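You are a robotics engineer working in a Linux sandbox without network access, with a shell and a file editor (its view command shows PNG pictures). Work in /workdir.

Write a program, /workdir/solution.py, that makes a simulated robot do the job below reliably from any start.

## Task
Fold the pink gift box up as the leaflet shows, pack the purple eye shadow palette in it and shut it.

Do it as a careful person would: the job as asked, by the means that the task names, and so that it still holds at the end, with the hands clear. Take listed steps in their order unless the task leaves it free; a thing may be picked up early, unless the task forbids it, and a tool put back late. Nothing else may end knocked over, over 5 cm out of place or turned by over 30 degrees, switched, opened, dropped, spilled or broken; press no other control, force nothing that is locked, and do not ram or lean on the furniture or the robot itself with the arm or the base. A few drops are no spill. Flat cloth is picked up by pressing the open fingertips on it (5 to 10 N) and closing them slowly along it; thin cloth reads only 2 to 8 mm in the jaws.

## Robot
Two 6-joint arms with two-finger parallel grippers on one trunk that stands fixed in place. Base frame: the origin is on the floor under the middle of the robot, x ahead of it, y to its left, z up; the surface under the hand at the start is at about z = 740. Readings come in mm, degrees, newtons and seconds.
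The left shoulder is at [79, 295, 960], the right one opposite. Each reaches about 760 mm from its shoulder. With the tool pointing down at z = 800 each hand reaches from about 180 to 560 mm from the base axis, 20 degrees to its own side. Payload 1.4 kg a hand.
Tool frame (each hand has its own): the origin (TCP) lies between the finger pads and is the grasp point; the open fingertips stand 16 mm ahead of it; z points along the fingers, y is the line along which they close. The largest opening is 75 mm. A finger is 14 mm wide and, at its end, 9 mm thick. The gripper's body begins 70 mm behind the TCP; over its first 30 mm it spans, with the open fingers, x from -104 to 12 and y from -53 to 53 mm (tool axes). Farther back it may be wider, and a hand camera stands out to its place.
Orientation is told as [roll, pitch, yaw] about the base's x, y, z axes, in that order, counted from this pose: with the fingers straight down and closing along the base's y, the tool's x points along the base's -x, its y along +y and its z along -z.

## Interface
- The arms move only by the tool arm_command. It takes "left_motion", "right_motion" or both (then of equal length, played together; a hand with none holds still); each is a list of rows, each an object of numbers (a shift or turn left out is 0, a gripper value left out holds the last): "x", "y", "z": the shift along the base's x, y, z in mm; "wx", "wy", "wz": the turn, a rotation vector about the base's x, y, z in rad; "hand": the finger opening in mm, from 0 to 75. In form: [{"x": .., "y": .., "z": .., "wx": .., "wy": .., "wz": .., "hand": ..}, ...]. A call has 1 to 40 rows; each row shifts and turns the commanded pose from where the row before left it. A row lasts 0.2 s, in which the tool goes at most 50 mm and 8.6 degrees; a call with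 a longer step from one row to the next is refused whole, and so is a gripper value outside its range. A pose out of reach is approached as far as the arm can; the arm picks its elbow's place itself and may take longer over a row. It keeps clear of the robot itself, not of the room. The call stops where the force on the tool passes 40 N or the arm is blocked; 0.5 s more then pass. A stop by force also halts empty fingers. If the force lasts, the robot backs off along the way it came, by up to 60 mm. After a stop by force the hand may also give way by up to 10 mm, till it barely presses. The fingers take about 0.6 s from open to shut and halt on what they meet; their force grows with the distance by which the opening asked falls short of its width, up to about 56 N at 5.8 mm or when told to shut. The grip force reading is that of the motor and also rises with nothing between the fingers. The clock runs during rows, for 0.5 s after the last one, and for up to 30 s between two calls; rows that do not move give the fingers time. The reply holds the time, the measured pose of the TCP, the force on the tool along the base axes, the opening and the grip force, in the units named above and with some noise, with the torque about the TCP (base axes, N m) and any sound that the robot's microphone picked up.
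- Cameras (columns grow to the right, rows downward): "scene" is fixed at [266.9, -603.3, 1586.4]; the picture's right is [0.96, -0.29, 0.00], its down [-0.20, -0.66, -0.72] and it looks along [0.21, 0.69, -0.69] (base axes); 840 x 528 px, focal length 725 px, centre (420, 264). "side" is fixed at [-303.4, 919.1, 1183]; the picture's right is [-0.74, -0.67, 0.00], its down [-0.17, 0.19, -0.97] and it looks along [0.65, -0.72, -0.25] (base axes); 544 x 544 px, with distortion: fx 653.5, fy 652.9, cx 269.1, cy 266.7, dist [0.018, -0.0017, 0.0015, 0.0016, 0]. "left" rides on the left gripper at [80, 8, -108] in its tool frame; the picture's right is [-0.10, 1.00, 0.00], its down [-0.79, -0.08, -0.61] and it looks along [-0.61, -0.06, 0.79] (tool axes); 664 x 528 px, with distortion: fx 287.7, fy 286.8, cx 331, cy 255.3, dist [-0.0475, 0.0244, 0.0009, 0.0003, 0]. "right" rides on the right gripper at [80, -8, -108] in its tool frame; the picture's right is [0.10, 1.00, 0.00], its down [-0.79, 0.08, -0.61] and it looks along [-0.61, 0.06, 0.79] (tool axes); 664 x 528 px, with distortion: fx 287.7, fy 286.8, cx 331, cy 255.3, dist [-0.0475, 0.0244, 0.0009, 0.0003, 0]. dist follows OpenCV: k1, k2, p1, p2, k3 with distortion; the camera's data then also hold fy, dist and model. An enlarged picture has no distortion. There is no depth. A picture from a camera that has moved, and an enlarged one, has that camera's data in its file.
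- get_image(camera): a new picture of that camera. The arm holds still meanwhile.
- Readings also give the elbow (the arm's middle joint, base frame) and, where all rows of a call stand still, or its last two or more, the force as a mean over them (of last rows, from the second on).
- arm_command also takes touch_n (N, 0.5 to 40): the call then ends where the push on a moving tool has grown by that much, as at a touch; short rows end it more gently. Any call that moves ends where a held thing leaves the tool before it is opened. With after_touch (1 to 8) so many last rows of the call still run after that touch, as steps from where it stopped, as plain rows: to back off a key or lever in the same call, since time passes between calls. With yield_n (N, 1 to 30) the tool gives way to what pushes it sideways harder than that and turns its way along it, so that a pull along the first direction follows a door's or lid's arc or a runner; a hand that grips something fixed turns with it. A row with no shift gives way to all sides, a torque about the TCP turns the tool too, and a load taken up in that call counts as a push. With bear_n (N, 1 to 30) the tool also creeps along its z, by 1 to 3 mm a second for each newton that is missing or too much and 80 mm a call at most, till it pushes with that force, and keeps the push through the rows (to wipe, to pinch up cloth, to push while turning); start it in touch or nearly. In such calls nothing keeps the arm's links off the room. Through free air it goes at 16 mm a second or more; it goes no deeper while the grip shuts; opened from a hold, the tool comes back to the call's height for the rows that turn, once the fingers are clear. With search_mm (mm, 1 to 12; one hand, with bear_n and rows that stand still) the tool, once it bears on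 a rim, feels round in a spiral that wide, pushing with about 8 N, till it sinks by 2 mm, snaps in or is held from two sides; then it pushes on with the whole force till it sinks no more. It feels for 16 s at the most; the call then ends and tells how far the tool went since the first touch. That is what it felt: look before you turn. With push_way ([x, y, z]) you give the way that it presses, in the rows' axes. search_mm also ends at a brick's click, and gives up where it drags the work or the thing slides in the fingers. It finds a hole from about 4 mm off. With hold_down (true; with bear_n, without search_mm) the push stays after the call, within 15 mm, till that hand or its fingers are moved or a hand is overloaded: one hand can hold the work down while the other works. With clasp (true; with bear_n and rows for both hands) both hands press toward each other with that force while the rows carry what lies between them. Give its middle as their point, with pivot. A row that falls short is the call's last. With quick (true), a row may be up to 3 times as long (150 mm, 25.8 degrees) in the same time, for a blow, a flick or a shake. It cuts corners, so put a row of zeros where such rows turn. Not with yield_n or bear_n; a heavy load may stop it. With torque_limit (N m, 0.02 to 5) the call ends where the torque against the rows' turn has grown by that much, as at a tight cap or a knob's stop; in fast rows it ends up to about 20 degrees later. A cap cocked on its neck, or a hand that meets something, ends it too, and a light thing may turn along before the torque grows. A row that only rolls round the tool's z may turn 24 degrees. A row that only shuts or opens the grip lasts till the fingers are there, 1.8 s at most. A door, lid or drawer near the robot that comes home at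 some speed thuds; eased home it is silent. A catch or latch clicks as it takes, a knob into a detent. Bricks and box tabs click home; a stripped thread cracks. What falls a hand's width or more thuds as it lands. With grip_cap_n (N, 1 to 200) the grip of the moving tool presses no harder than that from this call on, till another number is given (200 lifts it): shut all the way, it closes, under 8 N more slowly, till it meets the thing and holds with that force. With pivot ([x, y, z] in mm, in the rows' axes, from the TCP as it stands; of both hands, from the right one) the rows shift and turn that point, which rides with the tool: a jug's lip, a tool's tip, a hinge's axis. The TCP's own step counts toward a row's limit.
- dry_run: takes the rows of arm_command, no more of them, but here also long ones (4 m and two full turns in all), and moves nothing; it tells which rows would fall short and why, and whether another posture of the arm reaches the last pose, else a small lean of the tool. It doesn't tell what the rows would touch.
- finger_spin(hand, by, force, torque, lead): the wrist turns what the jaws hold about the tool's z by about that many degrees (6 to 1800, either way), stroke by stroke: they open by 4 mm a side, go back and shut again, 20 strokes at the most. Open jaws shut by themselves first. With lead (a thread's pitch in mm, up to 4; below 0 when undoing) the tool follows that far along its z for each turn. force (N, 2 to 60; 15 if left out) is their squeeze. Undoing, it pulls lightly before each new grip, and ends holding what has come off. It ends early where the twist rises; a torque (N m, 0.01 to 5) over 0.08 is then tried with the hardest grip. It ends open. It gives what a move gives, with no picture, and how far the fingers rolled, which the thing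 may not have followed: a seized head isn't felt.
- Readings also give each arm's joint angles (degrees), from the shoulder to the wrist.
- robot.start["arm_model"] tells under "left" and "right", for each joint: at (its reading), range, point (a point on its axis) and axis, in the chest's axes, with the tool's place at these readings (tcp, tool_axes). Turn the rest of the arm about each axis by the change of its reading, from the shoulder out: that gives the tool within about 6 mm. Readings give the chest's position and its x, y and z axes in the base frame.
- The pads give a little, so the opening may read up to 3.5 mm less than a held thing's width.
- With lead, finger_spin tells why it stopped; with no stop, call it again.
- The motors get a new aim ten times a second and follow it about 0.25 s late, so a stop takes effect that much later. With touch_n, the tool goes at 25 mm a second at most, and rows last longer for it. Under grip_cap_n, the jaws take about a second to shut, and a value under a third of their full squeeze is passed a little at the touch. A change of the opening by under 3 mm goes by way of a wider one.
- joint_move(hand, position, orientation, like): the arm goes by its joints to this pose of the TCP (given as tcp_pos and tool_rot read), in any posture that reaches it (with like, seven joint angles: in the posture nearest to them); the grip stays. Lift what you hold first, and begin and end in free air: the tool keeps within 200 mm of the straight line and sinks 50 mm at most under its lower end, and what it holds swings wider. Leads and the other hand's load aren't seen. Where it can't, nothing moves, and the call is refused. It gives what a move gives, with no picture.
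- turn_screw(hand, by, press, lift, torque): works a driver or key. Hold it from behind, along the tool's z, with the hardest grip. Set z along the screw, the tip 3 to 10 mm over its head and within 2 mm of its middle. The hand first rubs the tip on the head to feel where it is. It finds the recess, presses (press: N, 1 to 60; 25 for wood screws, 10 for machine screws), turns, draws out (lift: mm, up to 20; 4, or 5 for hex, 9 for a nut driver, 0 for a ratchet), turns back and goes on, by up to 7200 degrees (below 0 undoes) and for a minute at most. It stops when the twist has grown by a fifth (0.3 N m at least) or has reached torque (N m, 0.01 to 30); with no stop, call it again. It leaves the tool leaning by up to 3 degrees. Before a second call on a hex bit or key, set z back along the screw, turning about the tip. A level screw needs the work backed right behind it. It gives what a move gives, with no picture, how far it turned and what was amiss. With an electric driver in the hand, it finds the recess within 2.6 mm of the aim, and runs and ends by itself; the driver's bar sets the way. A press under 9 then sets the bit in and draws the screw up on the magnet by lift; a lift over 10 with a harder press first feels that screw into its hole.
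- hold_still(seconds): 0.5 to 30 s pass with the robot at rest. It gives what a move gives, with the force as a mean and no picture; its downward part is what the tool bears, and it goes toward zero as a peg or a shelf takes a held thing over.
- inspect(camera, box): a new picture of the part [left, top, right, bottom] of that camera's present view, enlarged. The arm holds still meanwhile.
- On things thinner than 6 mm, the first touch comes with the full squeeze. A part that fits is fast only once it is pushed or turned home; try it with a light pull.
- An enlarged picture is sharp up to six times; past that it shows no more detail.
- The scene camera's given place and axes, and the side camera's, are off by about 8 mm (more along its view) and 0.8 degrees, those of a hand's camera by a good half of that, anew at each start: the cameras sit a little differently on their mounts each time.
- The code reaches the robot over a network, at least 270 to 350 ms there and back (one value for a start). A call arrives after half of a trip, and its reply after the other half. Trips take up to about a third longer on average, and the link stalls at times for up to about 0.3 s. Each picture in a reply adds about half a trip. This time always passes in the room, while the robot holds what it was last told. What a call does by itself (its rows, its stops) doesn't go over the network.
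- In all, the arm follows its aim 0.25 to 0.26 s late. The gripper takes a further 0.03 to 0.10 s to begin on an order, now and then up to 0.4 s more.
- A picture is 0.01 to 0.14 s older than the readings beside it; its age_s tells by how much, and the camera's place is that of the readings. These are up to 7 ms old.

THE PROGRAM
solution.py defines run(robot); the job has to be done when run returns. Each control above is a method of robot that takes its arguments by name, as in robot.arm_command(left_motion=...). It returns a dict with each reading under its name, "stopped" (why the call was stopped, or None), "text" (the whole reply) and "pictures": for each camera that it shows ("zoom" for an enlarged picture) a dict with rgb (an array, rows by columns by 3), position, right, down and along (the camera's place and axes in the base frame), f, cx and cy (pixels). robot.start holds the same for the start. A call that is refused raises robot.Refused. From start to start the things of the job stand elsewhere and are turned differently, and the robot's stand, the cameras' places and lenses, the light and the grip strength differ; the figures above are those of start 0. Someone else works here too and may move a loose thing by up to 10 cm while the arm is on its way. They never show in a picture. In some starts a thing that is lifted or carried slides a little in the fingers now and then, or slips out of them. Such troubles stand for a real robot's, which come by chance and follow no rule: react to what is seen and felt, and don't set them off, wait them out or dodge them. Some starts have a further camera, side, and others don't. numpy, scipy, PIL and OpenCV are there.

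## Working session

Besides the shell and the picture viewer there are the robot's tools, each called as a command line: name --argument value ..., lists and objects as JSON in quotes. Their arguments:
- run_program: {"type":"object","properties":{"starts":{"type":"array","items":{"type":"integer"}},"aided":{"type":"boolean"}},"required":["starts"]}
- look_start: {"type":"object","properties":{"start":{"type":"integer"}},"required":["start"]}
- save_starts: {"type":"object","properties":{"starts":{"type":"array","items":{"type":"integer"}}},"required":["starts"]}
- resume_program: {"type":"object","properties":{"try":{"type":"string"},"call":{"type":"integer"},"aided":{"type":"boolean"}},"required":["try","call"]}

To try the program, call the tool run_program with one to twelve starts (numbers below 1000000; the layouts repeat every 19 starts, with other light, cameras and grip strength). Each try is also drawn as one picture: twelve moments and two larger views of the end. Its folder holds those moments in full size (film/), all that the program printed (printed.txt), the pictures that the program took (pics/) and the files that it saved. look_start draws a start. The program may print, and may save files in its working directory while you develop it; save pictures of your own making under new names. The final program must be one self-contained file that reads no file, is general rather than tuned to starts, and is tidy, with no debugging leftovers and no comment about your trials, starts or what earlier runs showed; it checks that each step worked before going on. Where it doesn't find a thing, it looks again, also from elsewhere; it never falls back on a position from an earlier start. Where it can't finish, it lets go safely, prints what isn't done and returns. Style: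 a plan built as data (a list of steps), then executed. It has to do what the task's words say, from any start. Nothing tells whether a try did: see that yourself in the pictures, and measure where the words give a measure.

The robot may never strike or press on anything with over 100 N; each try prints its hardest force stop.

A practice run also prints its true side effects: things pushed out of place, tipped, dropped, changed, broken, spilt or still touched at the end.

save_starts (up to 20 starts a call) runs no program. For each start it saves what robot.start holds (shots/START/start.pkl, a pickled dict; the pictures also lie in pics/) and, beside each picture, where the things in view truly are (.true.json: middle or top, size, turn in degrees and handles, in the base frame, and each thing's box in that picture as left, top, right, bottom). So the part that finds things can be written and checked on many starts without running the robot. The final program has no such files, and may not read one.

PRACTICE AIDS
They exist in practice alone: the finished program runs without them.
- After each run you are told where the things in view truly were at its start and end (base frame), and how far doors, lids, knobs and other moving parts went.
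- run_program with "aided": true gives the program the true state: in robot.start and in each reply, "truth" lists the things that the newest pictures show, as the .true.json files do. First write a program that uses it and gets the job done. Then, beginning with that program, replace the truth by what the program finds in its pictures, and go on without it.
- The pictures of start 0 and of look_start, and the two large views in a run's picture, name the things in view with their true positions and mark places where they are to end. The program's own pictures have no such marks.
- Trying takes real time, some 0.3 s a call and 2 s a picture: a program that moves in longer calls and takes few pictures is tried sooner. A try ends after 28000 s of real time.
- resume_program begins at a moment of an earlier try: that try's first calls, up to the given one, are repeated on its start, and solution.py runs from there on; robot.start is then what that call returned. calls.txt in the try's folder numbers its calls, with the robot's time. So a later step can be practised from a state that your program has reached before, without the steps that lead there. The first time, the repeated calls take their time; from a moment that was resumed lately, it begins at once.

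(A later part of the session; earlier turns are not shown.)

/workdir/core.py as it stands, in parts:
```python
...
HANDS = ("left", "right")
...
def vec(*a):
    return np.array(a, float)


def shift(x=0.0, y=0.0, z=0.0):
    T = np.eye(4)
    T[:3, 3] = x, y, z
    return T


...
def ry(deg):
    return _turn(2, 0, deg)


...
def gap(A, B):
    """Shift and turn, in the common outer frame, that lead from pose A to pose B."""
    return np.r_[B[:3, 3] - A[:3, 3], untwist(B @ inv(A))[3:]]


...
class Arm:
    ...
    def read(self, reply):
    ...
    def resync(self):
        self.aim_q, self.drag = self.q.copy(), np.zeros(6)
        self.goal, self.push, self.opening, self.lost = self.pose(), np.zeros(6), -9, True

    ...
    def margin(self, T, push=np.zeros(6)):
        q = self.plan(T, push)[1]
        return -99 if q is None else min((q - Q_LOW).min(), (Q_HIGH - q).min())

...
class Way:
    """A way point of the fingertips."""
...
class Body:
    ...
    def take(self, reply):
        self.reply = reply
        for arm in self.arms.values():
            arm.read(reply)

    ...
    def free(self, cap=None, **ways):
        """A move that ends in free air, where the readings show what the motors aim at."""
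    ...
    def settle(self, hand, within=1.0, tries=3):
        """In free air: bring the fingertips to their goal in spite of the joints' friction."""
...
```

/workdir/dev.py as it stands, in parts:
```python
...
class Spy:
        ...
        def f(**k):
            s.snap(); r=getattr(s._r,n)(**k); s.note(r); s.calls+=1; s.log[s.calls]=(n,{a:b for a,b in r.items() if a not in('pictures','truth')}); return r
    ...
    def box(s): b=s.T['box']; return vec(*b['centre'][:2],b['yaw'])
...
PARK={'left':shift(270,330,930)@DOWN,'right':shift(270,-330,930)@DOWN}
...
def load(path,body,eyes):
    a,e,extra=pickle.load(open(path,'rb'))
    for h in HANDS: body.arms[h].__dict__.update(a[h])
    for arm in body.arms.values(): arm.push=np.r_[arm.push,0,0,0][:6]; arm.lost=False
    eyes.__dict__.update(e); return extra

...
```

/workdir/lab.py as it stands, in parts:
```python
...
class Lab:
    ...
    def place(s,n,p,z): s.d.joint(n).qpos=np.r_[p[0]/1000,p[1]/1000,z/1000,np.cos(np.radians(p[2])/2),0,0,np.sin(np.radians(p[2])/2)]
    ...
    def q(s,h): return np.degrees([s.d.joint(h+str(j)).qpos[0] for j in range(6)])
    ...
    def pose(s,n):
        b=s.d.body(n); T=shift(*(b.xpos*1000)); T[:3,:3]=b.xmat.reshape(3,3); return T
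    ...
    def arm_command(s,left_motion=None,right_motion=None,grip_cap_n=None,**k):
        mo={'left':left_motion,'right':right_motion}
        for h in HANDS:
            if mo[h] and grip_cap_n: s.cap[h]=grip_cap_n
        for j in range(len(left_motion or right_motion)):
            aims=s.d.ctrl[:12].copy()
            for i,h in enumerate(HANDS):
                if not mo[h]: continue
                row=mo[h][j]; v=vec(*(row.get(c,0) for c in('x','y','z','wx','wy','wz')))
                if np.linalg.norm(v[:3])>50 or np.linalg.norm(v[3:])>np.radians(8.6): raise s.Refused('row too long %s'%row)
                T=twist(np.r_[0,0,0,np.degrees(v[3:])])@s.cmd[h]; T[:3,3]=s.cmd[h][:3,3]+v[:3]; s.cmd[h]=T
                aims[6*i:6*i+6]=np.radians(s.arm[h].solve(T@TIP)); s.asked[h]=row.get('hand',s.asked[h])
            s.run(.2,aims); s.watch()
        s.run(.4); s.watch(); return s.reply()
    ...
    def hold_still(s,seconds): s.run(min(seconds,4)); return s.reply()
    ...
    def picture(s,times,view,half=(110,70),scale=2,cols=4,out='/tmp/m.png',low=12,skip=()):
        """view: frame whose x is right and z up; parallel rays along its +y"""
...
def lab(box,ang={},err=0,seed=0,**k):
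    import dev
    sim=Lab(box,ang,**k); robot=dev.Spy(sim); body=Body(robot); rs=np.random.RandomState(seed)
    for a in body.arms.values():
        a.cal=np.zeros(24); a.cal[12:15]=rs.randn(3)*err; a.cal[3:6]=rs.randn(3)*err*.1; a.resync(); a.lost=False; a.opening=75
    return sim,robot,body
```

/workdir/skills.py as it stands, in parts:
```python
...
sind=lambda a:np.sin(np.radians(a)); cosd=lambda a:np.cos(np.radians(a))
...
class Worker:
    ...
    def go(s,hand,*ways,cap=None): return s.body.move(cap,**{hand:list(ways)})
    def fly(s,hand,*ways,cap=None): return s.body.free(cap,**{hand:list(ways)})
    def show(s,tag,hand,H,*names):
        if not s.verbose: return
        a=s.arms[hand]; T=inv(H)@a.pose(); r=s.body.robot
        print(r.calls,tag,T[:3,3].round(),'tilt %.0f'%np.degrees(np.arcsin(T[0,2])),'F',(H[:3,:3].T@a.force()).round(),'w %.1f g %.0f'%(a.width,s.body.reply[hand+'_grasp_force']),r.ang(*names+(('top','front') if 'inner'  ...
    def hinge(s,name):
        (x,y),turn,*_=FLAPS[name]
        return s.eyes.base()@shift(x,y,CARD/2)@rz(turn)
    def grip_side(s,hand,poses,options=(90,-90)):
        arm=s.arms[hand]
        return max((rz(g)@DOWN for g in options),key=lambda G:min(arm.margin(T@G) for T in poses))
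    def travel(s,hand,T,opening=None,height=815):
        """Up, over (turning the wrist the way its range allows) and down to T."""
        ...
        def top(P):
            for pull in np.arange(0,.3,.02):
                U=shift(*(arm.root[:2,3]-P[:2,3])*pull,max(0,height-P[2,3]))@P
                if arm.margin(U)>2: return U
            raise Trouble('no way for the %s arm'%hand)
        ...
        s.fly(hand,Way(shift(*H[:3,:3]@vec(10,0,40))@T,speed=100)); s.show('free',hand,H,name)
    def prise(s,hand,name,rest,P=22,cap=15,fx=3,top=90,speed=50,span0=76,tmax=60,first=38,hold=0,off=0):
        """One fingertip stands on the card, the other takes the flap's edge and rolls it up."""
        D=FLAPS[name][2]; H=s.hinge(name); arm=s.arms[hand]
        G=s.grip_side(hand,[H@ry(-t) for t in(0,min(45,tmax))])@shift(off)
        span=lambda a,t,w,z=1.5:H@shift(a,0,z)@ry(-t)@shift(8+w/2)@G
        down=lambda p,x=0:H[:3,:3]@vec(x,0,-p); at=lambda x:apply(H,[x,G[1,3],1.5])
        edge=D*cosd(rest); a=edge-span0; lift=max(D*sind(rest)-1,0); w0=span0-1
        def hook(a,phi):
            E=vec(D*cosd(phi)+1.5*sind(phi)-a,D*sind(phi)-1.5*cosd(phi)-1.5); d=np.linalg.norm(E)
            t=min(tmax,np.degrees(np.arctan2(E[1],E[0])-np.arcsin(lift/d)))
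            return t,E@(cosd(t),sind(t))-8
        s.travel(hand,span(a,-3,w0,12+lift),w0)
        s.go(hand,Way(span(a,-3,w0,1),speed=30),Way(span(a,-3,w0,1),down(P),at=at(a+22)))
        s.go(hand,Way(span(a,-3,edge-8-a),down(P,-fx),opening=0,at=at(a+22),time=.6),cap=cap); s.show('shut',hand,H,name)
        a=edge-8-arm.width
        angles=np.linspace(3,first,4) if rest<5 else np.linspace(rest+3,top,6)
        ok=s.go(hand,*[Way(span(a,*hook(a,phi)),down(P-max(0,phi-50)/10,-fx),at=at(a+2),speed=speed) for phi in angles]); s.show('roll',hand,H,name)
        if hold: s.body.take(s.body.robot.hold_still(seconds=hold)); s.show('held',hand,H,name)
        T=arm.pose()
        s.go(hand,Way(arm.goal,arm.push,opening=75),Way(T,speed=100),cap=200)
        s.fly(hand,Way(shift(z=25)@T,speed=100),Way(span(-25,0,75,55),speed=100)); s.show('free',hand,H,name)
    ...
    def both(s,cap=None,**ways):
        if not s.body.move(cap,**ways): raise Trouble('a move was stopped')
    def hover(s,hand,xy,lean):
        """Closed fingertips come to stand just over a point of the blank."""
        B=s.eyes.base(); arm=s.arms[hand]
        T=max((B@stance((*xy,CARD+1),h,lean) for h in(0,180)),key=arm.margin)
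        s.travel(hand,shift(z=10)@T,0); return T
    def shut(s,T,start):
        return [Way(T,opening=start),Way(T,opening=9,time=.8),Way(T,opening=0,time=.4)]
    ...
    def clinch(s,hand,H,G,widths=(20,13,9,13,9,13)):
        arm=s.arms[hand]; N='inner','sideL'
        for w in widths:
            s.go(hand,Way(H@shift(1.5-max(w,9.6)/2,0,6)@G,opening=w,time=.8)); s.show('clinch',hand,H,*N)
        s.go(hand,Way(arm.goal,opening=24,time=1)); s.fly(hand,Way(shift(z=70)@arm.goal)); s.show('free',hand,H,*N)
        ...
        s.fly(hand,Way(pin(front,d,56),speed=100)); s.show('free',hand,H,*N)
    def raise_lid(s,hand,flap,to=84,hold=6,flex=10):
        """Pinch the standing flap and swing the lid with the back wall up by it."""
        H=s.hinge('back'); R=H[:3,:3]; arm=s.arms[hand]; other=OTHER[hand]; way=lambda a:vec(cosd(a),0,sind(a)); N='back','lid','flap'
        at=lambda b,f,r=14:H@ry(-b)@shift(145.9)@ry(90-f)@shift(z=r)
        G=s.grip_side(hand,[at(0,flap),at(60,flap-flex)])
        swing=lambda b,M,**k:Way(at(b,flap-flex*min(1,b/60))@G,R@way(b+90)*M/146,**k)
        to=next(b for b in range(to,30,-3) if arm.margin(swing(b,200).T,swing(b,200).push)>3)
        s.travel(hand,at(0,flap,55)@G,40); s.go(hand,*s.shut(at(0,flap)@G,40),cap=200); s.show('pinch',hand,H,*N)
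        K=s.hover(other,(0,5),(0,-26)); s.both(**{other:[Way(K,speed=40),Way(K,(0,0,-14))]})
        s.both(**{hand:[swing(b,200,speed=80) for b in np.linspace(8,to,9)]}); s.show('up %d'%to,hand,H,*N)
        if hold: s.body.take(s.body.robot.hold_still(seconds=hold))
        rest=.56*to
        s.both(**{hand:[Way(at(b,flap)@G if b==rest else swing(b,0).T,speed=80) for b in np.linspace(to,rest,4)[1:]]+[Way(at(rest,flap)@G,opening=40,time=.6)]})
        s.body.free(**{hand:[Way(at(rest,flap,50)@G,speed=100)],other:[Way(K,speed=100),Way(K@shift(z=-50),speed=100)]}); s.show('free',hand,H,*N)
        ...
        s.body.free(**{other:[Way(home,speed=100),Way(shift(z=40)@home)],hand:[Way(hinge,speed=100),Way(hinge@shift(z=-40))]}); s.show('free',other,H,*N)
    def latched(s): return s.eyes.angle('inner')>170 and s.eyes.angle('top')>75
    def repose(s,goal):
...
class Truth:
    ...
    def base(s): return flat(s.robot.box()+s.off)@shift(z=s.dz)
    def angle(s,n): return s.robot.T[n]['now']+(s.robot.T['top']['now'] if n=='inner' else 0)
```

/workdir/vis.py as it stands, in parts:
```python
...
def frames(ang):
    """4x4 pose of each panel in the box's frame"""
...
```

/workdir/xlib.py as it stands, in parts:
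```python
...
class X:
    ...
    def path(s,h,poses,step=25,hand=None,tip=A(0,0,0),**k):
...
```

resume_program --try "038_start7" --call 221 --aided true

```text
start 7: the program ran to its end; ended at 715 s after 32 calls; force stops 4, the hardest at 40 N; side effects: none; picture: runs/039_start7/film.png
truly, at the start (base frame, mm): pink gift box middle [373.0, 186.0, 741.0], turned -96.0 degrees; purple eye shadow palette middle [352.0, -36.0, 749.0], turned 166.0 degrees; pink gift box inside top [374.0, 186.0, 743.0], turned -96.0 degrees; pink gift box right front ear middle [283.0, 97.0, 741.0], turned to -0.0 degrees (shut 90.0, open 0.0); pink gift box right side middle [363.0, 88.0, 741.0], turned to -0.0 degrees (shut 90.0, open 0.0); pink gift box left front ear middle [303.0, 292.0, 741.0], turned to -0.0 degrees (shut 90.0, open 0.0); pink gift box front wall middle [295.0, 194.0, 741.0], turned to -0.0 degrees (shut 90.0, open 0.0); pink gift box wall top middle [270.0, 197.0, 741.0], turned to -0.0 degrees (shut 90.0, open 0.0); pink gift box left side middle [383.0, 284.0, 741.0], turned to -0.0 degrees (shut 90.0, open 0.0); pink gift box inner wall middle [246.0, 199.0, 741.0], turned to 0.0 degrees (shut 90.0, open 0.0); pink gift box right back ear middle [440.0, 81.0, 741.0], turned to 0.0 degrees (shut 90.0, open 0.0); pink gift box left back ear middle [460.0, 275.0, 741.0], turned to 0.0 degrees (shut 90.0, open 0.0); pink gift box back wall middle [451.0, 178.0, 741.0], turned to -0.0 degrees (shut 90.0, open 0.0); pink gift box right lid wing middle [517.0, 83.0, 741.0], turned to 0.0 degrees (shut 90.0, open 0.0); pink gift box left lid wing middle [535.0, 257.0, 741.0], turned to 0.0 degrees (shut 90.0, open 0.0); folded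 lilac t-shirt middle [369.0, -284.0, 769.0], turned -89.0 degrees
truly, at the end (base frame, mm): pink gift box middle [362.0, 97.0, 742.0], turned -13.0 degrees; purple eye shadow palette middle [511.0, -93.0, 756.0], turned 127.0 degrees; pink gift box inside top [362.0, 98.0, 743.0], turned -13.0 degrees; pink gift box left lid wing middle [310.0, 266.0, 742.0], turned to 0.8 degrees (shut 90.0, open 0.0); pink gift box left back ear middle [322.0, 166.0, 764.0], turned to 75.6 degrees (shut 90.0, open 0.0); pink gift box lid middle [395.0, 244.0, 741.0], turned to 0.1 degrees (shut 90.0, open 0.0); pink gift box lid flap middle [409.0, 311.0, 742.0], turned to 0.6 degrees (shut 90.0, open 0.0); pink gift box back wall middle [379.0, 173.0, 742.0], turned to -0.1 degrees (shut 90.0, open 0.0); pink gift box left side middle [286.0, 113.0, 763.0], turned to 86.2 degrees (shut 90.0, open 0.0); pink gift box right back ear middle [428.0, 142.0, 765.0], turned to 75.8 degrees (shut 90.0, open 0.0); pink gift box right lid wing middle [480.0, 228.0, 742.0], turned to 0.3 degrees (shut 90.0, open 0.0); folded lilac t-shirt middle [368.0, -284.0, 769.0], turned -89.0 degrees; pink gift box left front ear middle [300.0, 53.0, 765.0], turned to 84.0 degrees (shut 90.0, open 0.0); folded lilac t-shirt middle [386.0, -279.0, 749.0], turned -91.0 degrees; pink gift box inner wall middle [348.0, 37.0, 786.0], turned to 60.7 degrees (shut 90.0, open 0.0); pink gift box right side middle [438.0, 80.0, 763.0], turned to 85.5 degrees (shut 90.0, open 0.0)
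truly, parts that move: pink gift box right front ear turns from 90 (shut) to 0 (open) degrees: -0 at the start, -0 to 101.8 on the way, 89.5 at the end; pink gift box right side turns from 90 (shut) to 0 (open) degrees: -0 at the start, -0 to 90.8 on the way, 85.5 at the end; pink gift box left front ear turns from 90 (shut) to 0 (open) degrees: -0 at the start, -0 to 93.8 on the way, 84 at the end; pink gift box front wall turns from 90 (shut) to 0 (open) degrees: -0 at the start, -1.5 to 89.7 on the way, 89.2 at the end; pink gift box wall top turns from 90 (shut) to 0 (open) degrees: -0 at the start, -0 to 95.3 on the way, 70.8 at the end; pink gift box left side turns from 90 (shut) to 0 (open) degrees: -0 at the start, -0 to 90 on the way, 86.2 at the end; pink gift box inner wall turns from 90 (shut) to 0 (open) degrees: 0 at the start, 0 to 104 on the way, 60.7 at the end; pink gift box right back ear turns from 90 (shut) to 0 (open) degrees: 0 at the start, 0 to 76.7 on the way, 75.8 at the end
2: the arm would meet the other arm; short by 13.0 mm and 5.0 degrees)']
   NOTE 224 ['left hand out of reach, approached as far as the arm can: row 1 (row 1: the arm would meet the other arm; short by 12.0 mm and 3.0 degrees)']
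   NOTE 225 ['left hand out of reach, approached as far as the arm can: row 1 (row 1: the arm would meet the other arm; short by 19.0 mm and 5.0 degrees)']
   NOTE 226 ['left hand out of reach, approached as far as the arm can: row 1 (row 1: the arm would meet the other arm; short by 13.0 mm and 1.0 degrees)']
   NOTE 227 ['left hand out of reach, approached as far as the arm can: row 1 (row 1: the arm would meet the other arm; short by 20.0 mm and 1.0 degrees)']
227 posed [-74.  88. 123.] tilt 1 F [0. 0. 0.] w 40.2 g 0 sL=89.4 sR=89.4 [369.  93. -13.]
   NOTE 232 ['stopped in row 2 (left hand): the force on the tool passed its limit at 40 N (the readings are from after the stop); the commanded pose is now the mea']
232 shut [ 6. -3.  2.] tilt -3 F [0. 0. 0.] w 69.0 g 0 wingL=0.2 [367.  94. -13.]
233 roll [ 3. -2. 11.] tilt 16 F [ -2.   1. -21.] w 72.0 g 0 wingL=0.3 [367.  94. -13.]
235 free [27.  2. 52.] tilt 2 F [-0.  0.  0.] w 75.0 g 0 wingL=0.3 [367.  94. -13.]
   NOTE 238 ['stopped in row 3 (left hand): the force on the tool passed its limit at 40 N (the readings are from after the stop); the commanded pose is now the mea']
238 shut [ 4. -0.  3.] tilt -3 F [0. 0. 0.] w 67.0 g 0 wingL=0.3 [364.  95. -12.]
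239 roll [ 6.  0. 12.] tilt 17 F [ -2.   1. -22.] w 67.3 g 0 wingL=0.3 [364.  95. -12.]
241 free [24.  2. 52.] tilt 1 F [-0.  0.  0.] w 74.9 g 0 wingL=0.4 [364.  95. -12.]
   NOTE 244 ['stopped in row 3 (left hand): the force on the tool passed its limit at 40 N (the readings are from after the stop); the commanded pose is now the mea']
244 shut [ 6. -0.  3.] tilt -3 F [0. 0. 0.] w 68.5 g 0 wingL=0.5 [362.  96. -12.]
245 roll [ 9.  2. 12.] tilt 17 F [ -2.   0. -22.] w 69.1 g 0 wingL=0.5 [362.  96. -12.]
247 free [27.  2. 52.] tilt 1 F [-0. -0.  0.] w 74.9 g 0 wingL=0.5 [362.  96. -12.]
   NOTE 250 ['stopped in row 2 (left hand): the force on the tool passed its limit at 40 N (the readings are from after the stop); the commanded pose is now the mea']
250 shut [ 6. -1.  2.] tilt -2 F [0. 0. 0.] w 68.7 g 0 wingL=0.8 [361.  97. -12.]
251 roll [ 8. -0. 12.] tilt 17 F [ -2.   1. -22.] w 69.7 g 0 wingL=0.8 [362.  96. -13.]
253 free [27.  2. 51.] tilt 1 F [-0. -0.  0.] w 74.9 g 0 wingL=0.8 [362.  97. -13.]
TROUBLE wingL does not rise
```

```bash
cd /workdir; python3 - <<'E'
import pickle
L=pickle.load(open('runs/039_start7/log.pkl','rb'))
for k in range(229,240):
    n,r=L[k]
    if n=='arm_command': print(k,r['clock'],r['left_tcp_pos'],r['left_ft_force'],r['left_grip_width'],r['left_grasp_force'],r['stopped'])
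print(L[232][1]['text'])
E
head -5 runs/039_start7/printed.txt; cat /tmp/w.py
```

```text
229 651.9 [277.6, 324.8, 950.6] [0.4, 0.3, -0.3] 40.2 0.1 None
230 657.2 [323.5, 266.1, 764.6] [0.1, -0.2, 2.2] 75.0 0.0 None
231 660.4 [317.0, 266.3, 754.6] [3.9, -1.6, 24.7] 74.5 0.0 None
232 661.7 [324.6, 267.9, 758.8] [0.0, 0.1, 1.8] 69.0 0.0 stopped in row 2 (left hand): the force on the tool passed its limit at 40 N (the readings are from after the stop); the commanded pose is now the measured one
233 665.7 [334.0, 263.5, 763.0] [-5.7, 1.7, 23.9] 72.0 0.0 None
234 668.7 [331.3, 265.8, 767.7] [-0.5, -0.1, 5.9] 74.9 0.1 None
235 670.6 [304.9, 267.3, 808.3] [1.4, -0.1, -0.8] 75.0 0.1 None
236 671.9 [322.2, 264.8, 765.6] [-1.6, 0.2, 2.0] 75.0 0.1 None
237 675.0 [315.5, 263.7, 754.9] [4.8, -0.5, 24.8] 74.3 0.1 None
238 676.4 [323.6, 265.9, 759.7] [0.9, 0.1, 0.5] 67.0 0.0 stopped in row 3 (left hand): the force on the tool passed its limit at 40 N (the readings are from after the stop); the commanded pose is now the measured one
239 680.3 [329.4, 263.2, 762.8] [-5.0, 1.9, 24.6] 67.3 0.1 None
clock: 661.7
left_tcp_pos: [324.6, 267.9, 758.8]
left_tool_rot: [5.2, -0.7, -103.4]
left_ft_force: [0.0, 0.1, 1.8]
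left_moment: [0.01, 0.08, -0.02]
left_grip_width: 69.0
left_grasp_force: 0.0
left_joint angles: [16.1, 18.9, 0.0, 141.7, 14.2, 89.5, -87.3]
left_elbow: [161.5, 272.3, 1212.1]
right_tcp_pos: [265.6, -334.3, 953.1]
right_tool_rot: [-1.5, 2.4, 0.3]
right_ft_force: [0.8, -0.4, -0.1]
right_moment: [0.05, 0.0, 0.01]
right_grip_width: 0.0
right_grasp_force: 39.8
right_joint angles: [-6.6, -2.0, 0.0, 113.1, 71.1, 91.8, -6.9]
right_elbow: [69.8, -301.0, 1224.1]
left joints allow a turn about the tool's z of: [30.0, -220.0]
chest position: [0.0, 0.0, 960.0]
chest axes: [[1.0, 0.0, 0.0], [0.0, 1.0, 0.0], [0.0, 0.0, 1.0]]
stops so far: 1, the hardest at 40 N
stopped in row 2 (left hand): the force on the tool passed its limit at 40 N (the readings are from after the stop); the commanded pose is now the measured one
   NOTE 223 ['left hand out of reach, approached as far as the arm can: row 12 (row 12: the arm would meet the other arm; short by 13.0 mm and 5.0 degrees)']
   NOTE 224 ['left hand out of reach, approached as far as the arm can: row 1 (row 1: the arm would meet the other arm; short by 12.0 mm and 3.0 degrees)']
   NOTE 225 ['left hand out of reach, approached as far as the arm can: row 1 (row 1: the arm would meet the other arm; short by 19.0 mm and 5.0 degrees)']
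   NOTE 226 ['left hand out of reach, approached as far as the arm can: row 1 (row 1: the arm would meet the other arm; short by 13.0 mm and 1.0 degrees)']
   NOTE 227 ['left hand out of reach, approached as far as the arm can: row 1 (row 1: the arm would meet the other arm; short by 20.0 mm and 1.0 degrees)']
import sys; sys.path.insert(0,'/workdir')
from dev import *
run,hand=sys.argv[1:3]; S=pickle.load(open('runs/%s/states.pkl'%run,'rb')); L=pickle.load(open('runs/%s/log.pkl'%run,'rb'))
for c in range(int(sys.argv[3]),int(sys.argv[4])+1):
    a,e,T=pickle.loads(S[c]); arm=Arm.__new__(Arm); arm.__dict__.update(a[hand]); b=T['box']
    H=flat(vec(*b['centre'][:2],b['yaw'])+e['off'])@shift(0,-56.6,1.5-3.5)@rz(-90); P=inv(H)@arm.pose(); W=arm.wrench(); R=H[:3,:3].T; F,M=R@W[:3],R@W[3:]*1000
    f=T['front']['now']; C=43.1*vec(cosd(f),0,sind(f)); p=P[:3,3]; my=lambda o:-(M+np.cross(p-o,F))[1]
    d=f+T['top']['now']+T['inner']['now']
    print(c,'tip',p.round(1),'dir %.0f card %.0f'%(np.degrees(np.arctan2(-P[2,2],-P[0,2])),d),'beyond %.1f side %.1f'%((C-p)@vec(cosd(d),0,sind(d)),(C-p)@vec(-sind(d),0,cosd(d))),'F',F.round(1),'Mfront %.0f Mtop %.0f'%(my(0*C),my(C)),[T[n]['now'] for n in('front','top','inner')],'z',b['centre'][2],L[c][1][hand+'_ft_force'] if c in L else '')
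```

View /workdir/runs/039_start7/film.png

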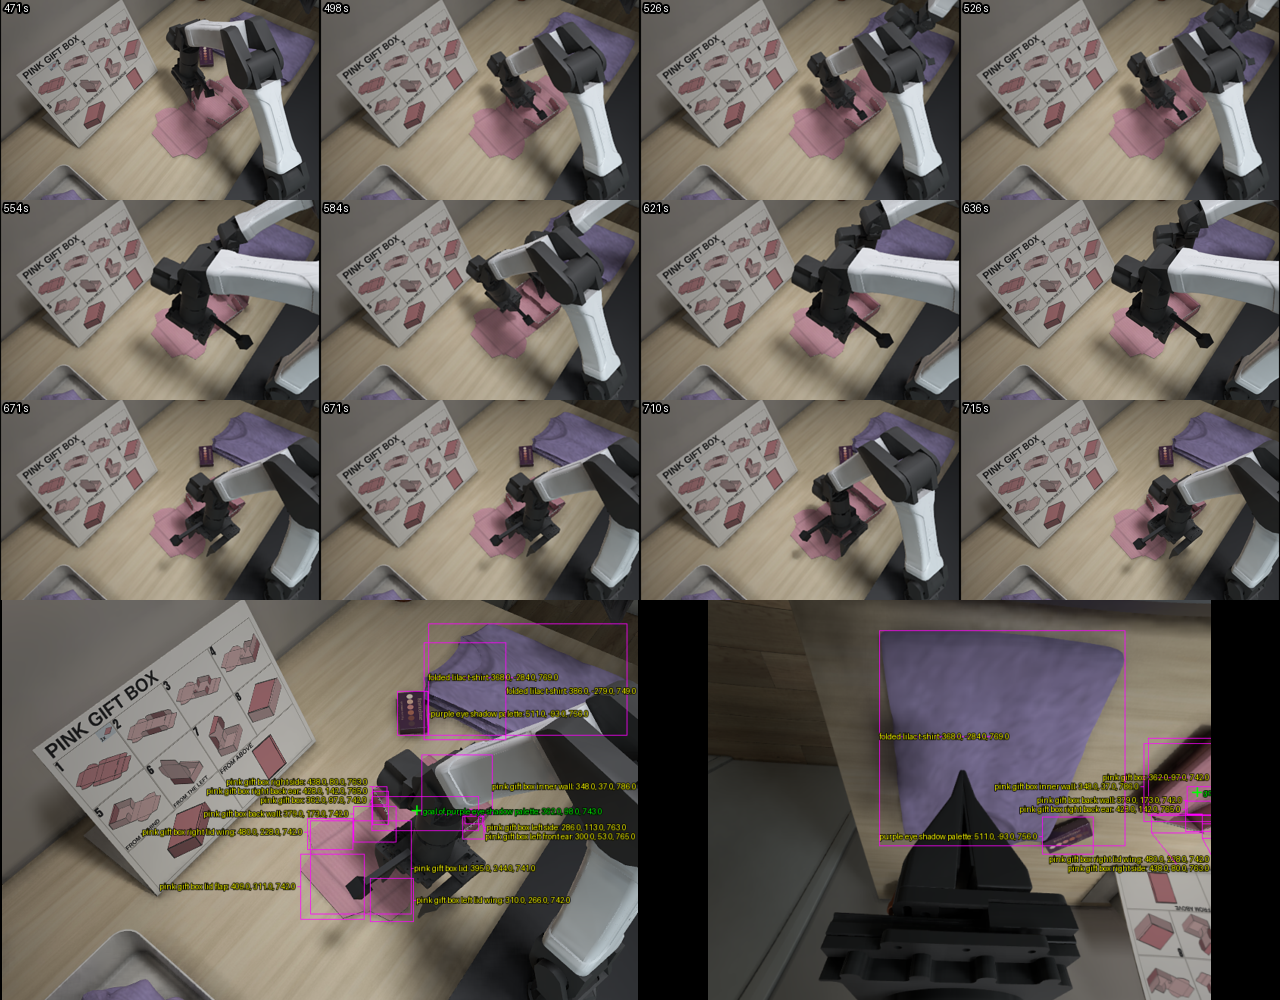

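```bash
cd /workdir && python3 - <<'E'
s=open('skills.py').read()
a=s.index("    def raise_lid("); b=s.index("    def latched(")
new='''    def reroll(s,hand,curl):
        """The front stands and its inner wall hangs over the ears: close the fingers on both."""
        H=s.hinge('front'); G=s.grip_side(hand,[H@shift(-20,0,z) for z in(6,80)])
        at=lambda x,z,w,p=0,M=0,**k:Way(H@shift(x,0,z)@G,(0,0,-p),moment=-H[:3,1]*M,opening=w,**k)
        s.travel(hand,at(-11,65,36).T,36); s.body.settle(hand)
        s.both(cap=200,**{hand:[at(-11,30,36),at(-12,22,32,7,100,time=.8),at(-12,8,30,5,100,time=.8)]}); s.show('curl',hand,H,'inner')
        s.clinch(hand,H,G)
    def crest(s,hand,P=23):
        H=s.hinge('front'); G=s.grip_side(hand,[H@shift(0,0,45)]); top=lambda z:H@shift(-5,0,z)@G
        s.travel(hand,top(60),0); s.body.settle(hand)
        s.go(hand,Way(top(45),speed=40),Way(top(45),(0,0,-P),time=2.4)); s.show('press',hand,H,'inner')
        s.go(hand,Way(top(45),speed=100)); s.fly(hand,Way(top(80))); s.show('free',hand,H,'inner')
    def lid_push(s,hand):
        """Way points of closed fingertips that push on the outside of the lid."""
        H=s.hinge('back'); R=H[:3,:3]; way=lambda a:vec(cosd(a),0,sind(a))
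        G=s.grip_side(hand,[H@shift(x,0,z)@ry(45) for x,z in((125,40),(0,130),(-40,50))])
        def push(b,d,r,F=0,drag=0,t=45,clear=0,**k):
            edge=1.5+8*abs(sind(180-d-t))+clear
            return Way(H@shift(*42.8*way(b)+r*way(d)-edge*way(d+90))@ry(t)@G,R@(way(d+90)-drag*way(d))*F,**k)
        return H,push
    def raise_lid(s,hand,flap,to=55,hold=3,flex=10):
        """Pinch the standing flap and swing the lid with the back wall up by it."""
        H=s.hinge('back'); R=H[:3,:3]; arm=s.arms[hand]; other=OTHER[hand]; way=lambda a:vec(cosd(a),0,sind(a)); N='back','lid','flap','bearL','bearR'
        at=lambda b,f,r=14:H@ry(-b)@shift(145.9)@ry(90-f)@shift(z=r)
        G=s.grip_side(hand,[at(0,flap),at(to,flap-flex)])
        swing=lambda b,M,**k:Way(at(b,flap-flex*min(1,b/60))@G,R@way(b+90)*M/146,**k)
        to=next(b for b in range(to,30,-3) if arm.margin(swing(b,200).T,swing(b,200).push)>3)
        s.travel(hand,at(0,flap,55)@G,40); s.go(hand,*s.shut(at(0,flap)@G,40),cap=200); s.show('pinch',hand,H,*N)
        K=s.hover(other,(0,0),(0,-26)); s.both(**{other:[Way(K,speed=40),Way(K,(0,0,-14))]})
        s.both(**{hand:[swing(b,200,speed=80) for b in np.linspace(8,22,2)]}); s.show('up',hand,H,*N)
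        if s.eyes.angle('lid')<12:
            s.both(**{hand:[swing(b,200,speed=80) for b in np.linspace(30,to,4)]}); s.show('up %d'%to,hand,H,*N)
        else: to=22
        if hold: s.body.take(s.body.robot.hold_still(seconds=hold))
        rest=.52*to
        s.both(**{hand:[swing(b,0,speed=80) for b in np.linspace(to,rest,4)[1:]]+[Way(at(rest,flap)@G,opening=40,time=.6)]})
        s.body.free(**{hand:[Way(at(rest,flap,50)@G,speed=100)],other:[Way(K,speed=100),Way(K@shift(z=-50),speed=100)]}); s.show('free',hand,H,*N)
    def stand_back(s,hand,back,lid,hold=8):
        """Push the lid from behind till the back wall stands upright, while the other hand holds the base."""
        H,push=s.lid_push(hand); other=OTHER[hand]; N='back','lid','flap','bearL','bearR'
        far=lambda b:np.interp(b,(45,85),(86,55))
        start=push(back,back+lid,86,clear=18).T
        s.travel(hand,start@shift(z=-45),0,height=900); K=s.hover(other,(0,0),(0,-26))
        s.both(**{other:[Way(K,speed=40),Way(K,(0,0,-14))],hand:[Way(start)]})
        s.both(**{hand:[push(b,b+lid,far(b),min(220,6*(b-back))/(43+far(b)),.3,time=.6) for b in np.linspace(back,90,7)]+[push(90,96+lid,55,2.6,.3,time=.6)]}); s.show('upright',hand,H,*N)
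        if hold: s.body.take(s.body.robot.hold_still(seconds=hold))
        s.both(**{hand:[push(b,b+lid,far(b),(b-50)/25,time=.6) for b in(80,65,50)]+[push(50,50+lid,far(50),clear=15)]})
        s.body.free(**{hand:[Way(s.arms[hand].goal@shift(z=-25),speed=100)],other:[Way(K,speed=100),Way(K@shift(z=-50),speed=100)]}); s.show('free',hand,H,*N)
    def close(s,hand,back,lid,flap,r=42,gain=1.0,tuck=107,step=False,spot=26,up=27,extra=1.0):
        """One hand lowers the lid; the other first stops the box from sliding and then tucks the flap in."""
        H,push=s.lid_push(hand); R=H[:3,:3]; other=OTHER[hand]; way=lambda a:vec(cosd(a),0,sind(a)); N='back','lid','flap','wingL','wingR'
        tucker=s.arms[other]; J=s.grip_side(other,[H@shift(-121,0,5)@ry(-50),H@shift(-110,0,70)@ry(-20)])
        stop=H@shift(-121,0,4.6)@ry(-50)@J; P=vec(0,0,-14); start=push(back,back+lid,r,clear=18).T
        def play(tag,**W):
            n=len(next(iter(W.values())))
            for i in(range(n) if step else [None]):
                s.both(cap=200,**{h:w if i is None else[w[i]] for h,w in W.items()}); s.show(tag,other if tag!='lower' else hand,H,*N)
                if s.verbose>1: print('      miss',*[(R.T@gap(s.arms[h].goal,s.arms[h].pose())[:3]).round(1) for h in(hand,other)])
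        s.travel(other,shift(*R@vec(-6,0,10))@stop,0); s.body.settle(other); s.travel(hand,start@shift(z=-45),0,height=900)
        s.both(**{other:[Way(stop,speed=40),Way(stop,P)],hand:[Way(start)]})
        def down(e,M=210,drag=.4,**k): return push(90,180-e,r,gain*M/(r+8*np.clip((e-45)/6,-1,1)),drag,**k)
        W=[push(b,b+lid,r,gain*min(200,4.5*(b-back))/(51+r),.5,time=.7) for b in np.linspace(back,90,5)]
        play('lower',**{hand:W+[down(e,time=.7) for e in np.linspace(80-lid,up,6)]})
        def flap_tip(e,f,F,clear=0,spot=spot,**k):
            d=180-e; p=42.8*way(90)+103.1*way(d)+spot*way(d+f)-(1.5+clear)*way(d+f+90)
            return Way(H@shift(*p)@ry(-20)@shift(-8)@J,R@way(d+f+90)*F,**k)
        s.go(other,Way(stop,speed=100)); s.fly(other,Way(shift(*R@vec(-20,0,30))@stop,speed=100),flap_tip(up,flap,0,12,speed=120)); s.body.settle(other); s.show('before',other,H,*N)
        need=lambda f:gain*3.6*(f-flap)/spot
        angles=np.linspace(flap,tuck,4)
        play('tuck',**{other:[flap_tip(up,f,need(f),time=.7) for f in angles],hand:[down(up-u*3,200,.4-.7*u,time=.7) for u in np.linspace(0,1,4)]})
        play('sink',**{other:[flap_tip(e,tuck,need(tuck)+x,spot=p,time=.8) for e,x,p in((21,extra/2,spot),(17,extra,spot-2))],hand:[down(e,260,-.3,time=.8) for e in(17,11)]})
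        play('in',**{other:[flap_tip(17,tuck-8,0,spot=spot-6,time=.8),flap_tip(17,tuck-8,0,15,spot=spot-25,time=.6)],hand:[down(11,330,.1,time=.8),down(8,380,.1,time=.6)]})
        play('home',**{hand:[down(3,500,0,time=.8),down(0,650,0,time=.8)]})
        s.body.take(s.body.robot.hold_still(seconds=8)); s.show('held',hand,H,*N)
        s.go(hand,down(0,0,speed=100)); s.fly(hand,down(0,0,clear=45)); s.show('free',hand,H,*N)
'''
s=s[:a]+new+s[b:]
s=s.replace("""Way(span(a,-3,w0,1),down(P),at=at(a+22)))
        s.go(hand,Way(span(a,-3,edge-8-a),down(P,-fx),opening=0,at=at(a+22),time=.6),cap=cap); s.show('shut',hand,H,name)""","""Way(span(a,-3,w0,1),down(P0),at=at(a+22)))
        for _ in range(2):
            if s.go(hand,Way(span(a,-3,edge-8-a),down(P0,-fx),opening=0,at=at(a+22),time=.6),Way(span(a,-3,edge-8-a),down(P,-fx),at=at(a+22)),cap=cap): break
        s.show('shut',hand,H,name)""").replace("def prise(s,hand,name,rest,P=22,","def prise(s,hand,name,rest,P=22,P0=16,")
open('skills.py','w').write(s)
d=open('dev.py').read()
d=d.replace("""                for h in HANDS: body.arms[h].__dict__.update(a[h])
        robot.things""","""                for h in HANDS:
                    arm=body.arms[h]; q=arm.q.copy(); arm.__dict__.update(a[h])
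                    if np.abs(q-arm.q).max()>.5: print('replay differs',h,q-arm.q); arm.read(robot.start); arm.resync()
        robot.things""")
open('dev.py','w').write(d)
E
cat > /tmp/u2.py <<'E'
import sys; sys.path.insert(0,'/workdir')
from lab import *; from dev import *; from skills import *
ST={'sideR':90,'sideL':90,'fearL':90,'fearR':90,'bearL':89,'bearR':89,'top':90,'inner':90,'front':90,'wingL':95,'wingR':95,'flap':66}
k=eval(sys.argv[1]); ST.update(k.pop('st',{}))
sim,robot,body=lab(k.pop('box',(340,90,15)),ST,err=k.pop('err',0),seed=k.pop('seed',0)); w=Worker(body,Truth(robot)); w.verbose=k.pop('v',1); H=w.hinge('back'); A=lambda:[max(0,robot.T[n]['now']) for n in('back','lid','flap')]
t0=0
try:
  if not ST.get('back'): w.raise_lid('left',A()[2])
  if A()[0]<45: w.stand_back('left',*A()[:2]); w.travel('left',PARK['left'],height=930); t0=sim.d.time
  sim.place('pal',robot.box(),752); w.close('left',*A(),**k)
except Trouble as e: print('TROUBLE',e)
print('END',A())
t=[f[0] for f in sim.frames if f[0]>t0 and any('lid' in k and('A' in k or 'B' in k) for k in f[3])]
if t: sim.picture(t[::len(t)//15+1]+[sim.d.time],H@shift(-40),half=(130,85),scale=1,low=8,skip=('motor','cam','wrist','fore'))
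E
time python3 /tmp/u2.py "dict(step=True)"
```

```text
2 pinch [152.   0.  13.] tilt -24 F [-1.  0. -2.] w 2.8 g 56 back=0.0 lid=0.0 flap=66.0 bearL=89.0 bearR=89.0 [340.  90.  15.]
5 up [137.  -0.  67.] tilt -6 F [-0. -0.  4.] w 2.8 g 56 back=14.3 lid=10.1 flap=60.1 bearL=89.0 bearR=89.0 [340.  90.  15.]
6 up 55 [ 80.   0. 131.] tilt 22 F [-2. -0.  2.] w 2.8 g 56 back=49.0 lid=7.3 flap=55.9 bearL=89.0 bearR=89.0 [340.  90.  15.]
9 free [124.  -1. 120.] tilt 5 F [-0. -0.  1.] w 40.0 g 0 back=25.5 lid=-0.3 flap=66.0 bearL=89.0 bearR=89.0 [342.  86.  15.]
13 upright [ 3. -0. 95.] tilt -44 F [-3.  0. -1.] w 0.0 g 0 back=81.6 lid=6.4 flap=66.1 bearL=89.0 bearR=89.0 [346.  75.  16.]
16 free [117.  -0.  98.] tilt -45 F [1. 0. 1.] w 0.0 g 0 back=45.2 lid=-0.2 flap=66.0 bearL=89.0 bearR=89.0 [347.  77.  15.]
24 lower [66. -1. 53.] tilt -45 F [-0.  0. -0.] w 0.0 g 0 back=47.3 lid=0.1 flap=66.0 wingL=95.0 wingR=95.0 [347.  77.  15.]
25 lower [54.  0. 65.] tilt -45 F [-0.  0.  0.] w 0.0 g 0 back=53.7 lid=1.1 flap=66.1 wingL=95.0 wingR=95.0 [347.  76.  15.]
26 lower [41.  1. 75.] tilt -45 F [-2. -0. -0.] w 0.0 g 0 back=60.7 lid=1.7 flap=66.1 wingL=95.0 wingR=95.0 [347.  73.  16.]
27 lower [25.  1. 81.] tilt -45 F [-2. -0. -1.] w 0.0 g 0 back=71.3 lid=3.1 flap=66.1 wingL=95.0 wingR=95.0 [347.  73.  16.]
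28 lower [ 8.  1. 84.] tilt -45 F [-3. -0. -1.] w 0.0 g 0 back=82.2 lid=4.6 flap=66.1 wingL=95.0 wingR=95.0 [347.  73.  16.]
29 lower [-2.  0. 86.] tilt -45 F [-3. -0. -2.] w 0.0 g 0 back=88.0 lid=4.9 flap=66.1 wingL=95.0 wingR=95.0 [347.  74.  15.]
30 lower [-7.  0. 81.] tilt -44 F [-5.  0. -4.] w 0.0 g 0 back=90.6 lid=10.1 flap=66.1 wingL=95.0 wingR=95.0 [347.  73.  15.]
31 lower [-14.   1.  77.] tilt -44 F [-6.  0. -5.] w 0.0 g 0 back=90.6 lid=21.5 flap=66.1 wingL=95.0 wingR=95.0 [347.  73.  15.]
32 lower [-23.   1.  72.] tilt -44 F [-4.  0. -5.] w 0.0 g 0 back=90.6 lid=35.8 flap=66.1 wingL=95.0 wingR=95.0 [347.  73.  16.]
33 lower [-28.   1.  68.] tilt -44 F [-4.  0. -7.] w 0.0 g 0 back=90.6 lid=45.6 flap=66.1 wingL=95.0 wingR=95.0 [347.  73.  15.]
34 lower [-32.   0.  63.] tilt -44 F [-3.  0. -8.] w 0.0 g 0 back=90.6 lid=57.5 flap=66.1 wingL=95.0 wingR=95.0 [347.  73.  15.]
39 before [-127.    0.   82.] tilt 20 F [-0. -0.  0.] w 0.0 g 0 back=82.9 lid=51.7 flap=66.1 wingL=95.0 wingR=95.0 [353.  55.  15.]
40 tuck [-121.    1.   72.] tilt 20 F [ 0. -0. -1.] w 0.0 g 0 back=76.6 lid=45.0 flap=66.1 wingL=95.0 wingR=95.0 [356.  44.  15.]
41 tuck [-112.    1.   65.] tilt 21 F [ 0. -0. -0.] w 0.0 g 0 back=55.4 lid=34.7 flap=66.1 wingL=95.0 wingR=95.0 [362.  21.  16.]
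42 tuck [-97.   1.  64.] tilt 22 F [ 0. -0. -0.] w 0.0 g 0 back=57.9 lid=35.2 flap=66.1 wingL=95.0 wingR=95.0 [362.  21.  16.]
43 tuck [-79.  -0.  69.] tilt 25 F [ 0. -0. -0.] w 0.0 g 0 back=59.1 lid=35.8 flap=66.1 wingL=95.0 wingR=95.0 [363.  19.  16.]
44 sink [-76.  -2.  62.] tilt 26 F [ 0. -0. -0.] w 0.0 g 0 back=57.4 lid=35.3 flap=66.1 wingL=95.0 wingR=95.0 [363.  16.  16.]
45 sink [-73.  -3.  60.] tilt 27 F [ 0. -0. -1.] w 0.0 g 0 back=55.0 lid=34.3 flap=66.1 wingL=95.0 wingR=95.0 [364.  15.  16.]
46 in [-110.   -1.   51.] tilt 20 F [-0.  0.  0.] w 0.0 g 0 back=52.7 lid=33.8 flap=66.1 wingL=95.0 wingR=95.0 [364.  15.  16.]
47 in [-123.   -0.   71.] tilt 20 F [-0.  0.  1.] w 0.0 g 0 back=52.7 lid=33.8 flap=66.1 wingL=95.0 wingR=95.0 [364.  15.  16.]
48 home [-123.   -0.   71.] tilt 20 F [-0.  0.  1.] w 0.0 g 0 back=52.7 lid=33.8 flap=66.1 wingL=95.0 wingR=95.0 [364.  15.  16.]
49 home [-123.   -0.   71.] tilt 20 F [-0.  0.  1.] w 0.0 g 0 back=52.7 lid=33.8 flap=66.1 wingL=95.0 wingR=95.0 [364.  15.  16.]
50 held [-1. 16.  2.] tilt -31 F [-0.  1. -5.] w 0.0 g 0 back=52.7 lid=33.8 flap=66.1 wingL=95.0 wingR=95.0 [364.  14.  16.]
52 free [-42.  -1.  94.] tilt -45 F [0. 0. 0.] w 0.0 g 0 back=56.4 lid=35.6 flap=66.1 wingL=95.0 wingR=95.0 [366.  10.  15.]
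END [np.float64(56.4), np.float64(35.6), np.float64(66.1)]
real	0m41.278s
user	0m40.729s
sys	0m0.269s
```

```bash
cd /workdir && cat >> /tmp/u2.py <<'E'
pickle.dump(sim.frames,open('/tmp/frames.pkl','wb'))
E
cat > /tmp/tr.py <<'E'
import pickle,sys,numpy as np
F=pickle.load(open('/tmp/frames.pkl','rb')); t0,t1,ev=map(float,sys.argv[1:4]); names=sys.argv[4:]
for t,q,a,c in [f for f in F if t0<=f[0]<=t1][::int(ev)]: print('%5.1f'%t,(q[:3]*1000).round(1),' '.join('%s=%.0f'%(n,a[n]) for n in names),' '.join('%s:%s'%kv for kv in c.items()))
E
python3 /tmp/u2.py "dict(v=0)"; python3 /tmp/tr.py 12 62 5 back lid flap
```

```text
END [np.float64(56.4), np.float64(35.6), np.float64(66.1)]
 12.2 [340.   89.9 741.4] back=30 lid=8 flap=58 base-rB0:12.7 flap-lA0:28.7 flap-lA1:26.5 flap-lB0:26.2 flap-lB1:30.1
 13.4 [340.   89.7 741.4] back=49 lid=7 flap=56 base-rB0:17.1 flap-lA0:30.5 flap-lA1:26.0 flap-lB0:24.5 flap-lB1:30.2
 17.4 [339.7  89.3 741.4] back=33 lid=1 flap=61 base-rB0:9.4 flap-lA0:24.3 flap-lA1:29.2 flap-lB0:28.7 flap-lB1:29.0
 18.6 [341.   86.9 741.4] back=26 lid=-0 flap=66 base-rB0:19.5
 19.6 [341.7  85.7 741.5] back=26 lid=-0 flap=66 base-rB0:6.1
 20.8 [341.7  85.7 741.5] back=26 lid=-0 flap=66 
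 21.8 [341.7  85.7 741.5] back=26 lid=-0 flap=66 
 22.8 [341.7  85.7 741.5] back=26 lid=-0 flap=66 
 23.8 [341.7  85.7 741.5] back=26 lid=-0 flap=66 
 25.2 [341.7  85.7 741.5] back=26 lid=-0 flap=66 
 26.2 [342.1  85.  741.4] back=26 lid=-0 flap=66 base-rB0:13.7
 27.4 [343.7  82.3 741.4] back=26 lid=-0 flap=66 base-rB0:19.7
 28.4 [345.2  79.4 741.4] back=36 lid=2 flap=66 base-rB0:21.1 lB1-lid:0.6
 29.4 [345.6  77.6 741.4] back=49 lid=5 flap=66 base-rB0:25.1
 30.4 [345.6  76.4 741.4] back=64 lid=7 flap=66 base-rB0:7.3
 31.4 [345.7  75.5 741.4] back=79 lid=7 flap=66 base-rB0:23.9 lB0-lid:2.3
 36.6 [346.8  73.5 741.4] back=75 lid=4 flap=66 base-rB0:8.6 lB0-lid:2.2
 37.6 [347.4  72.9 741.4] back=54 lid=1 flap=66 base-rB0:25.4
 38.8 [349.1  70.3 741.4] back=47 lid=-0 flap=66 base-rB0:21.5
 39.8 [349.   71.5 741.5] back=46 lid=-0 flap=66 base-rB0:1.0
 41.0 [346.7  76.6 741.5] back=45 lid=-0 flap=66 
 42.0 [346.7  76.6 741.5] back=45 lid=-0 flap=66 
 43.0 [346.7  76.6 741.5] back=45 lid=-0 flap=66 
 44.2 [346.7  76.6 741.5] back=45 lid=-0 flap=66 
 45.2 [346.7  76.6 741.5] back=45 lid=-0 flap=66 base-pal:0.8
 46.4 [346.7  76.6 741.5] back=45 lid=-0 flap=66 base-pal:0.8
 48.0 [346.7  76.6 741.5] back=45 lid=-0 flap=66 base-pal:1.1
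 49.0 [346.7  76.6 741.5] back=45 lid=-0 flap=66 base-pal:0.8
 50.0 [346.7  76.6 741.5] back=45 lid=-0 flap=66 base-pal:0.8
 51.2 [346.7  76.6 741.5] back=45 lid=-0 flap=66 base-pal:0.8
 52.2 [346.7  76.6 741.5] back=45 lid=-0 flap=66 rB0-table:6.9 base-pal:1.1
 53.4 [346.7  76.6 741.5] back=45 lid=-0 flap=66 rB0-table:14.2 base-pal:1.1
 54.4 [346.7  76.6 741.5] back=50 lid=1 flap=66 rB0-table:14.2 base-pal:0.7
 55.4 [346.8  73.5 742.9] back=58 lid=2 flap=66 rB0-table:14.3 base-pal:0.8 front-rA0:1.4 lB0-lid:0.9
 56.4 [346.8  73.4 743.3] back=70 lid=3 flap=66 rB0-table:14.5 base-pal:0.8 front-rA0:2.2 lB0-lid:1.7
 57.4 [346.9  73.4 743.4] back=83 lid=5 flap=66 rB0-table:14.6 base-pal:0.8 front-rA0:2.5 lB0-lid:2.4
 58.4 [347.1  73.4 742.9] back=91 lid=6 flap=66 rB0-table:14.4 base-pal:0.8 front-rA0:1.5 back-bearR:0.5 back-bearL:0.5 lB0-lid:3.1
 59.4 [347.   73.2 741.5] back=91 lid=16 flap=66 rB0-table:11.8 base-pal:0.7 front-rA0:5.4 back-bearR:4.2 back-bearL:4.2 lB0-lid:7.0
 60.4 [347.   73.1 741.5] back=91 lid=34 flap=66 rB0-table:13.6 base-pal:0.6 front-rA0:4.2 back-bearR:2.8 back-bearL:2.8 lB0-lid:5.6
 61.6 [347.   73.1 741.5] back=91 lid=46 flap=66 rB0-table:14.8 base-pal:0.8 front-rA0:3.0 back-bearR:1.8 back-bearL:1.8 lA0-lid:6.1 lB0-lid:1.1
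```

```bash
cd /workdir && python3 /tmp/tr.py 61.6 70 2 back lid flap
```

```text
 61.8 [347.   73.1 741.5] back=91 lid=47 flap=66 rB0-table:14.1 base-pal:0.9 front-rA0:3.3 back-bearR:1.9 back-bearL:1.9 lA0-lid:8.2
 62.2 [347.1  73.1 741.5] back=91 lid=53 flap=66 rB0-table:14.3 base-pal:0.8 front-rA0:3.7 back-bearR:1.7 back-bearL:1.7 lA0-lid:7.8
 62.8 [347.1  73.1 741.5] back=91 lid=57 flap=66 rB0-table:14.5 base-pal:0.8 front-rA0:3.8 back-bearR:1.4 back-bearL:1.4 lA0-lid:7.7
 63.2 [347.1  73.1 741.5] back=91 lid=58 flap=66 rB0-table:11.2 base-pal:0.8 front-rA0:4.5 back-bearR:1.3 back-bearL:1.3 lA0-lid:7.3
 63.6 [347.1  73.1 741.5] back=91 lid=58 flap=66 rB0-table:7.8 base-pal:0.8 front-rA0:4.5 back-bearR:1.2 back-bearL:1.2 lA0-lid:7.1
 64.0 [347.1  73.2 741.5] back=91 lid=58 flap=66 rB0-table:2.6 base-pal:0.8 front-rA0:2.4 back-bearR:1.2 back-bearL:1.2 lA0-lid:7.0
 64.6 [347.5  72.  741.5] back=91 lid=57 flap=66 base-pal:0.6 back-bearR:0.8 back-bearL:0.8 lA0-lid:6.4
 65.0 [348.3  69.4 741.5] back=91 lid=55 flap=66 base-pal:0.7 lA0-lid:5.7
 65.4 [349.   67.4 741.5] back=90 lid=54 flap=66 base-pal:0.6 lA0-lid:5.7
 65.8 [349.5  65.7 741.5] back=89 lid=53 flap=66 base-pal:0.8 lA0-lid:7.8 flap-rA1:0.7
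 66.4 [350.3  63.4 741.4] back=87 lid=54 flap=66 base-pal:0.6 lA0-lid:6.8
 67.0 [351.2  60.6 741.4] back=86 lid=53 flap=66 base-pal:1.5 lA0-lid:6.5
 67.6 [352.   58.2 741.5] back=84 lid=52 flap=66 base-pal:0.8 lA0-lid:5.2
 68.2 [353.4  53.4 741.5] back=82 lid=51 flap=66 base-pal:0.8 lB0-lid:4.2
 68.6 [354.6  49.5 741.4] back=80 lid=49 flap=66 lB0-lid:5.6
 69.0 [355.9  45.  741.5] back=77 lid=46 flap=66 base-pal:0.8 lB0-lid:3.7
 69.4 [356.7  42.3 741.5] back=75 lid=44 flap=66 lB0-lid:1.0
 69.8 [362.2  20.7 741.5] back=56 lid=35 flap=66 base-pal:0.8
```

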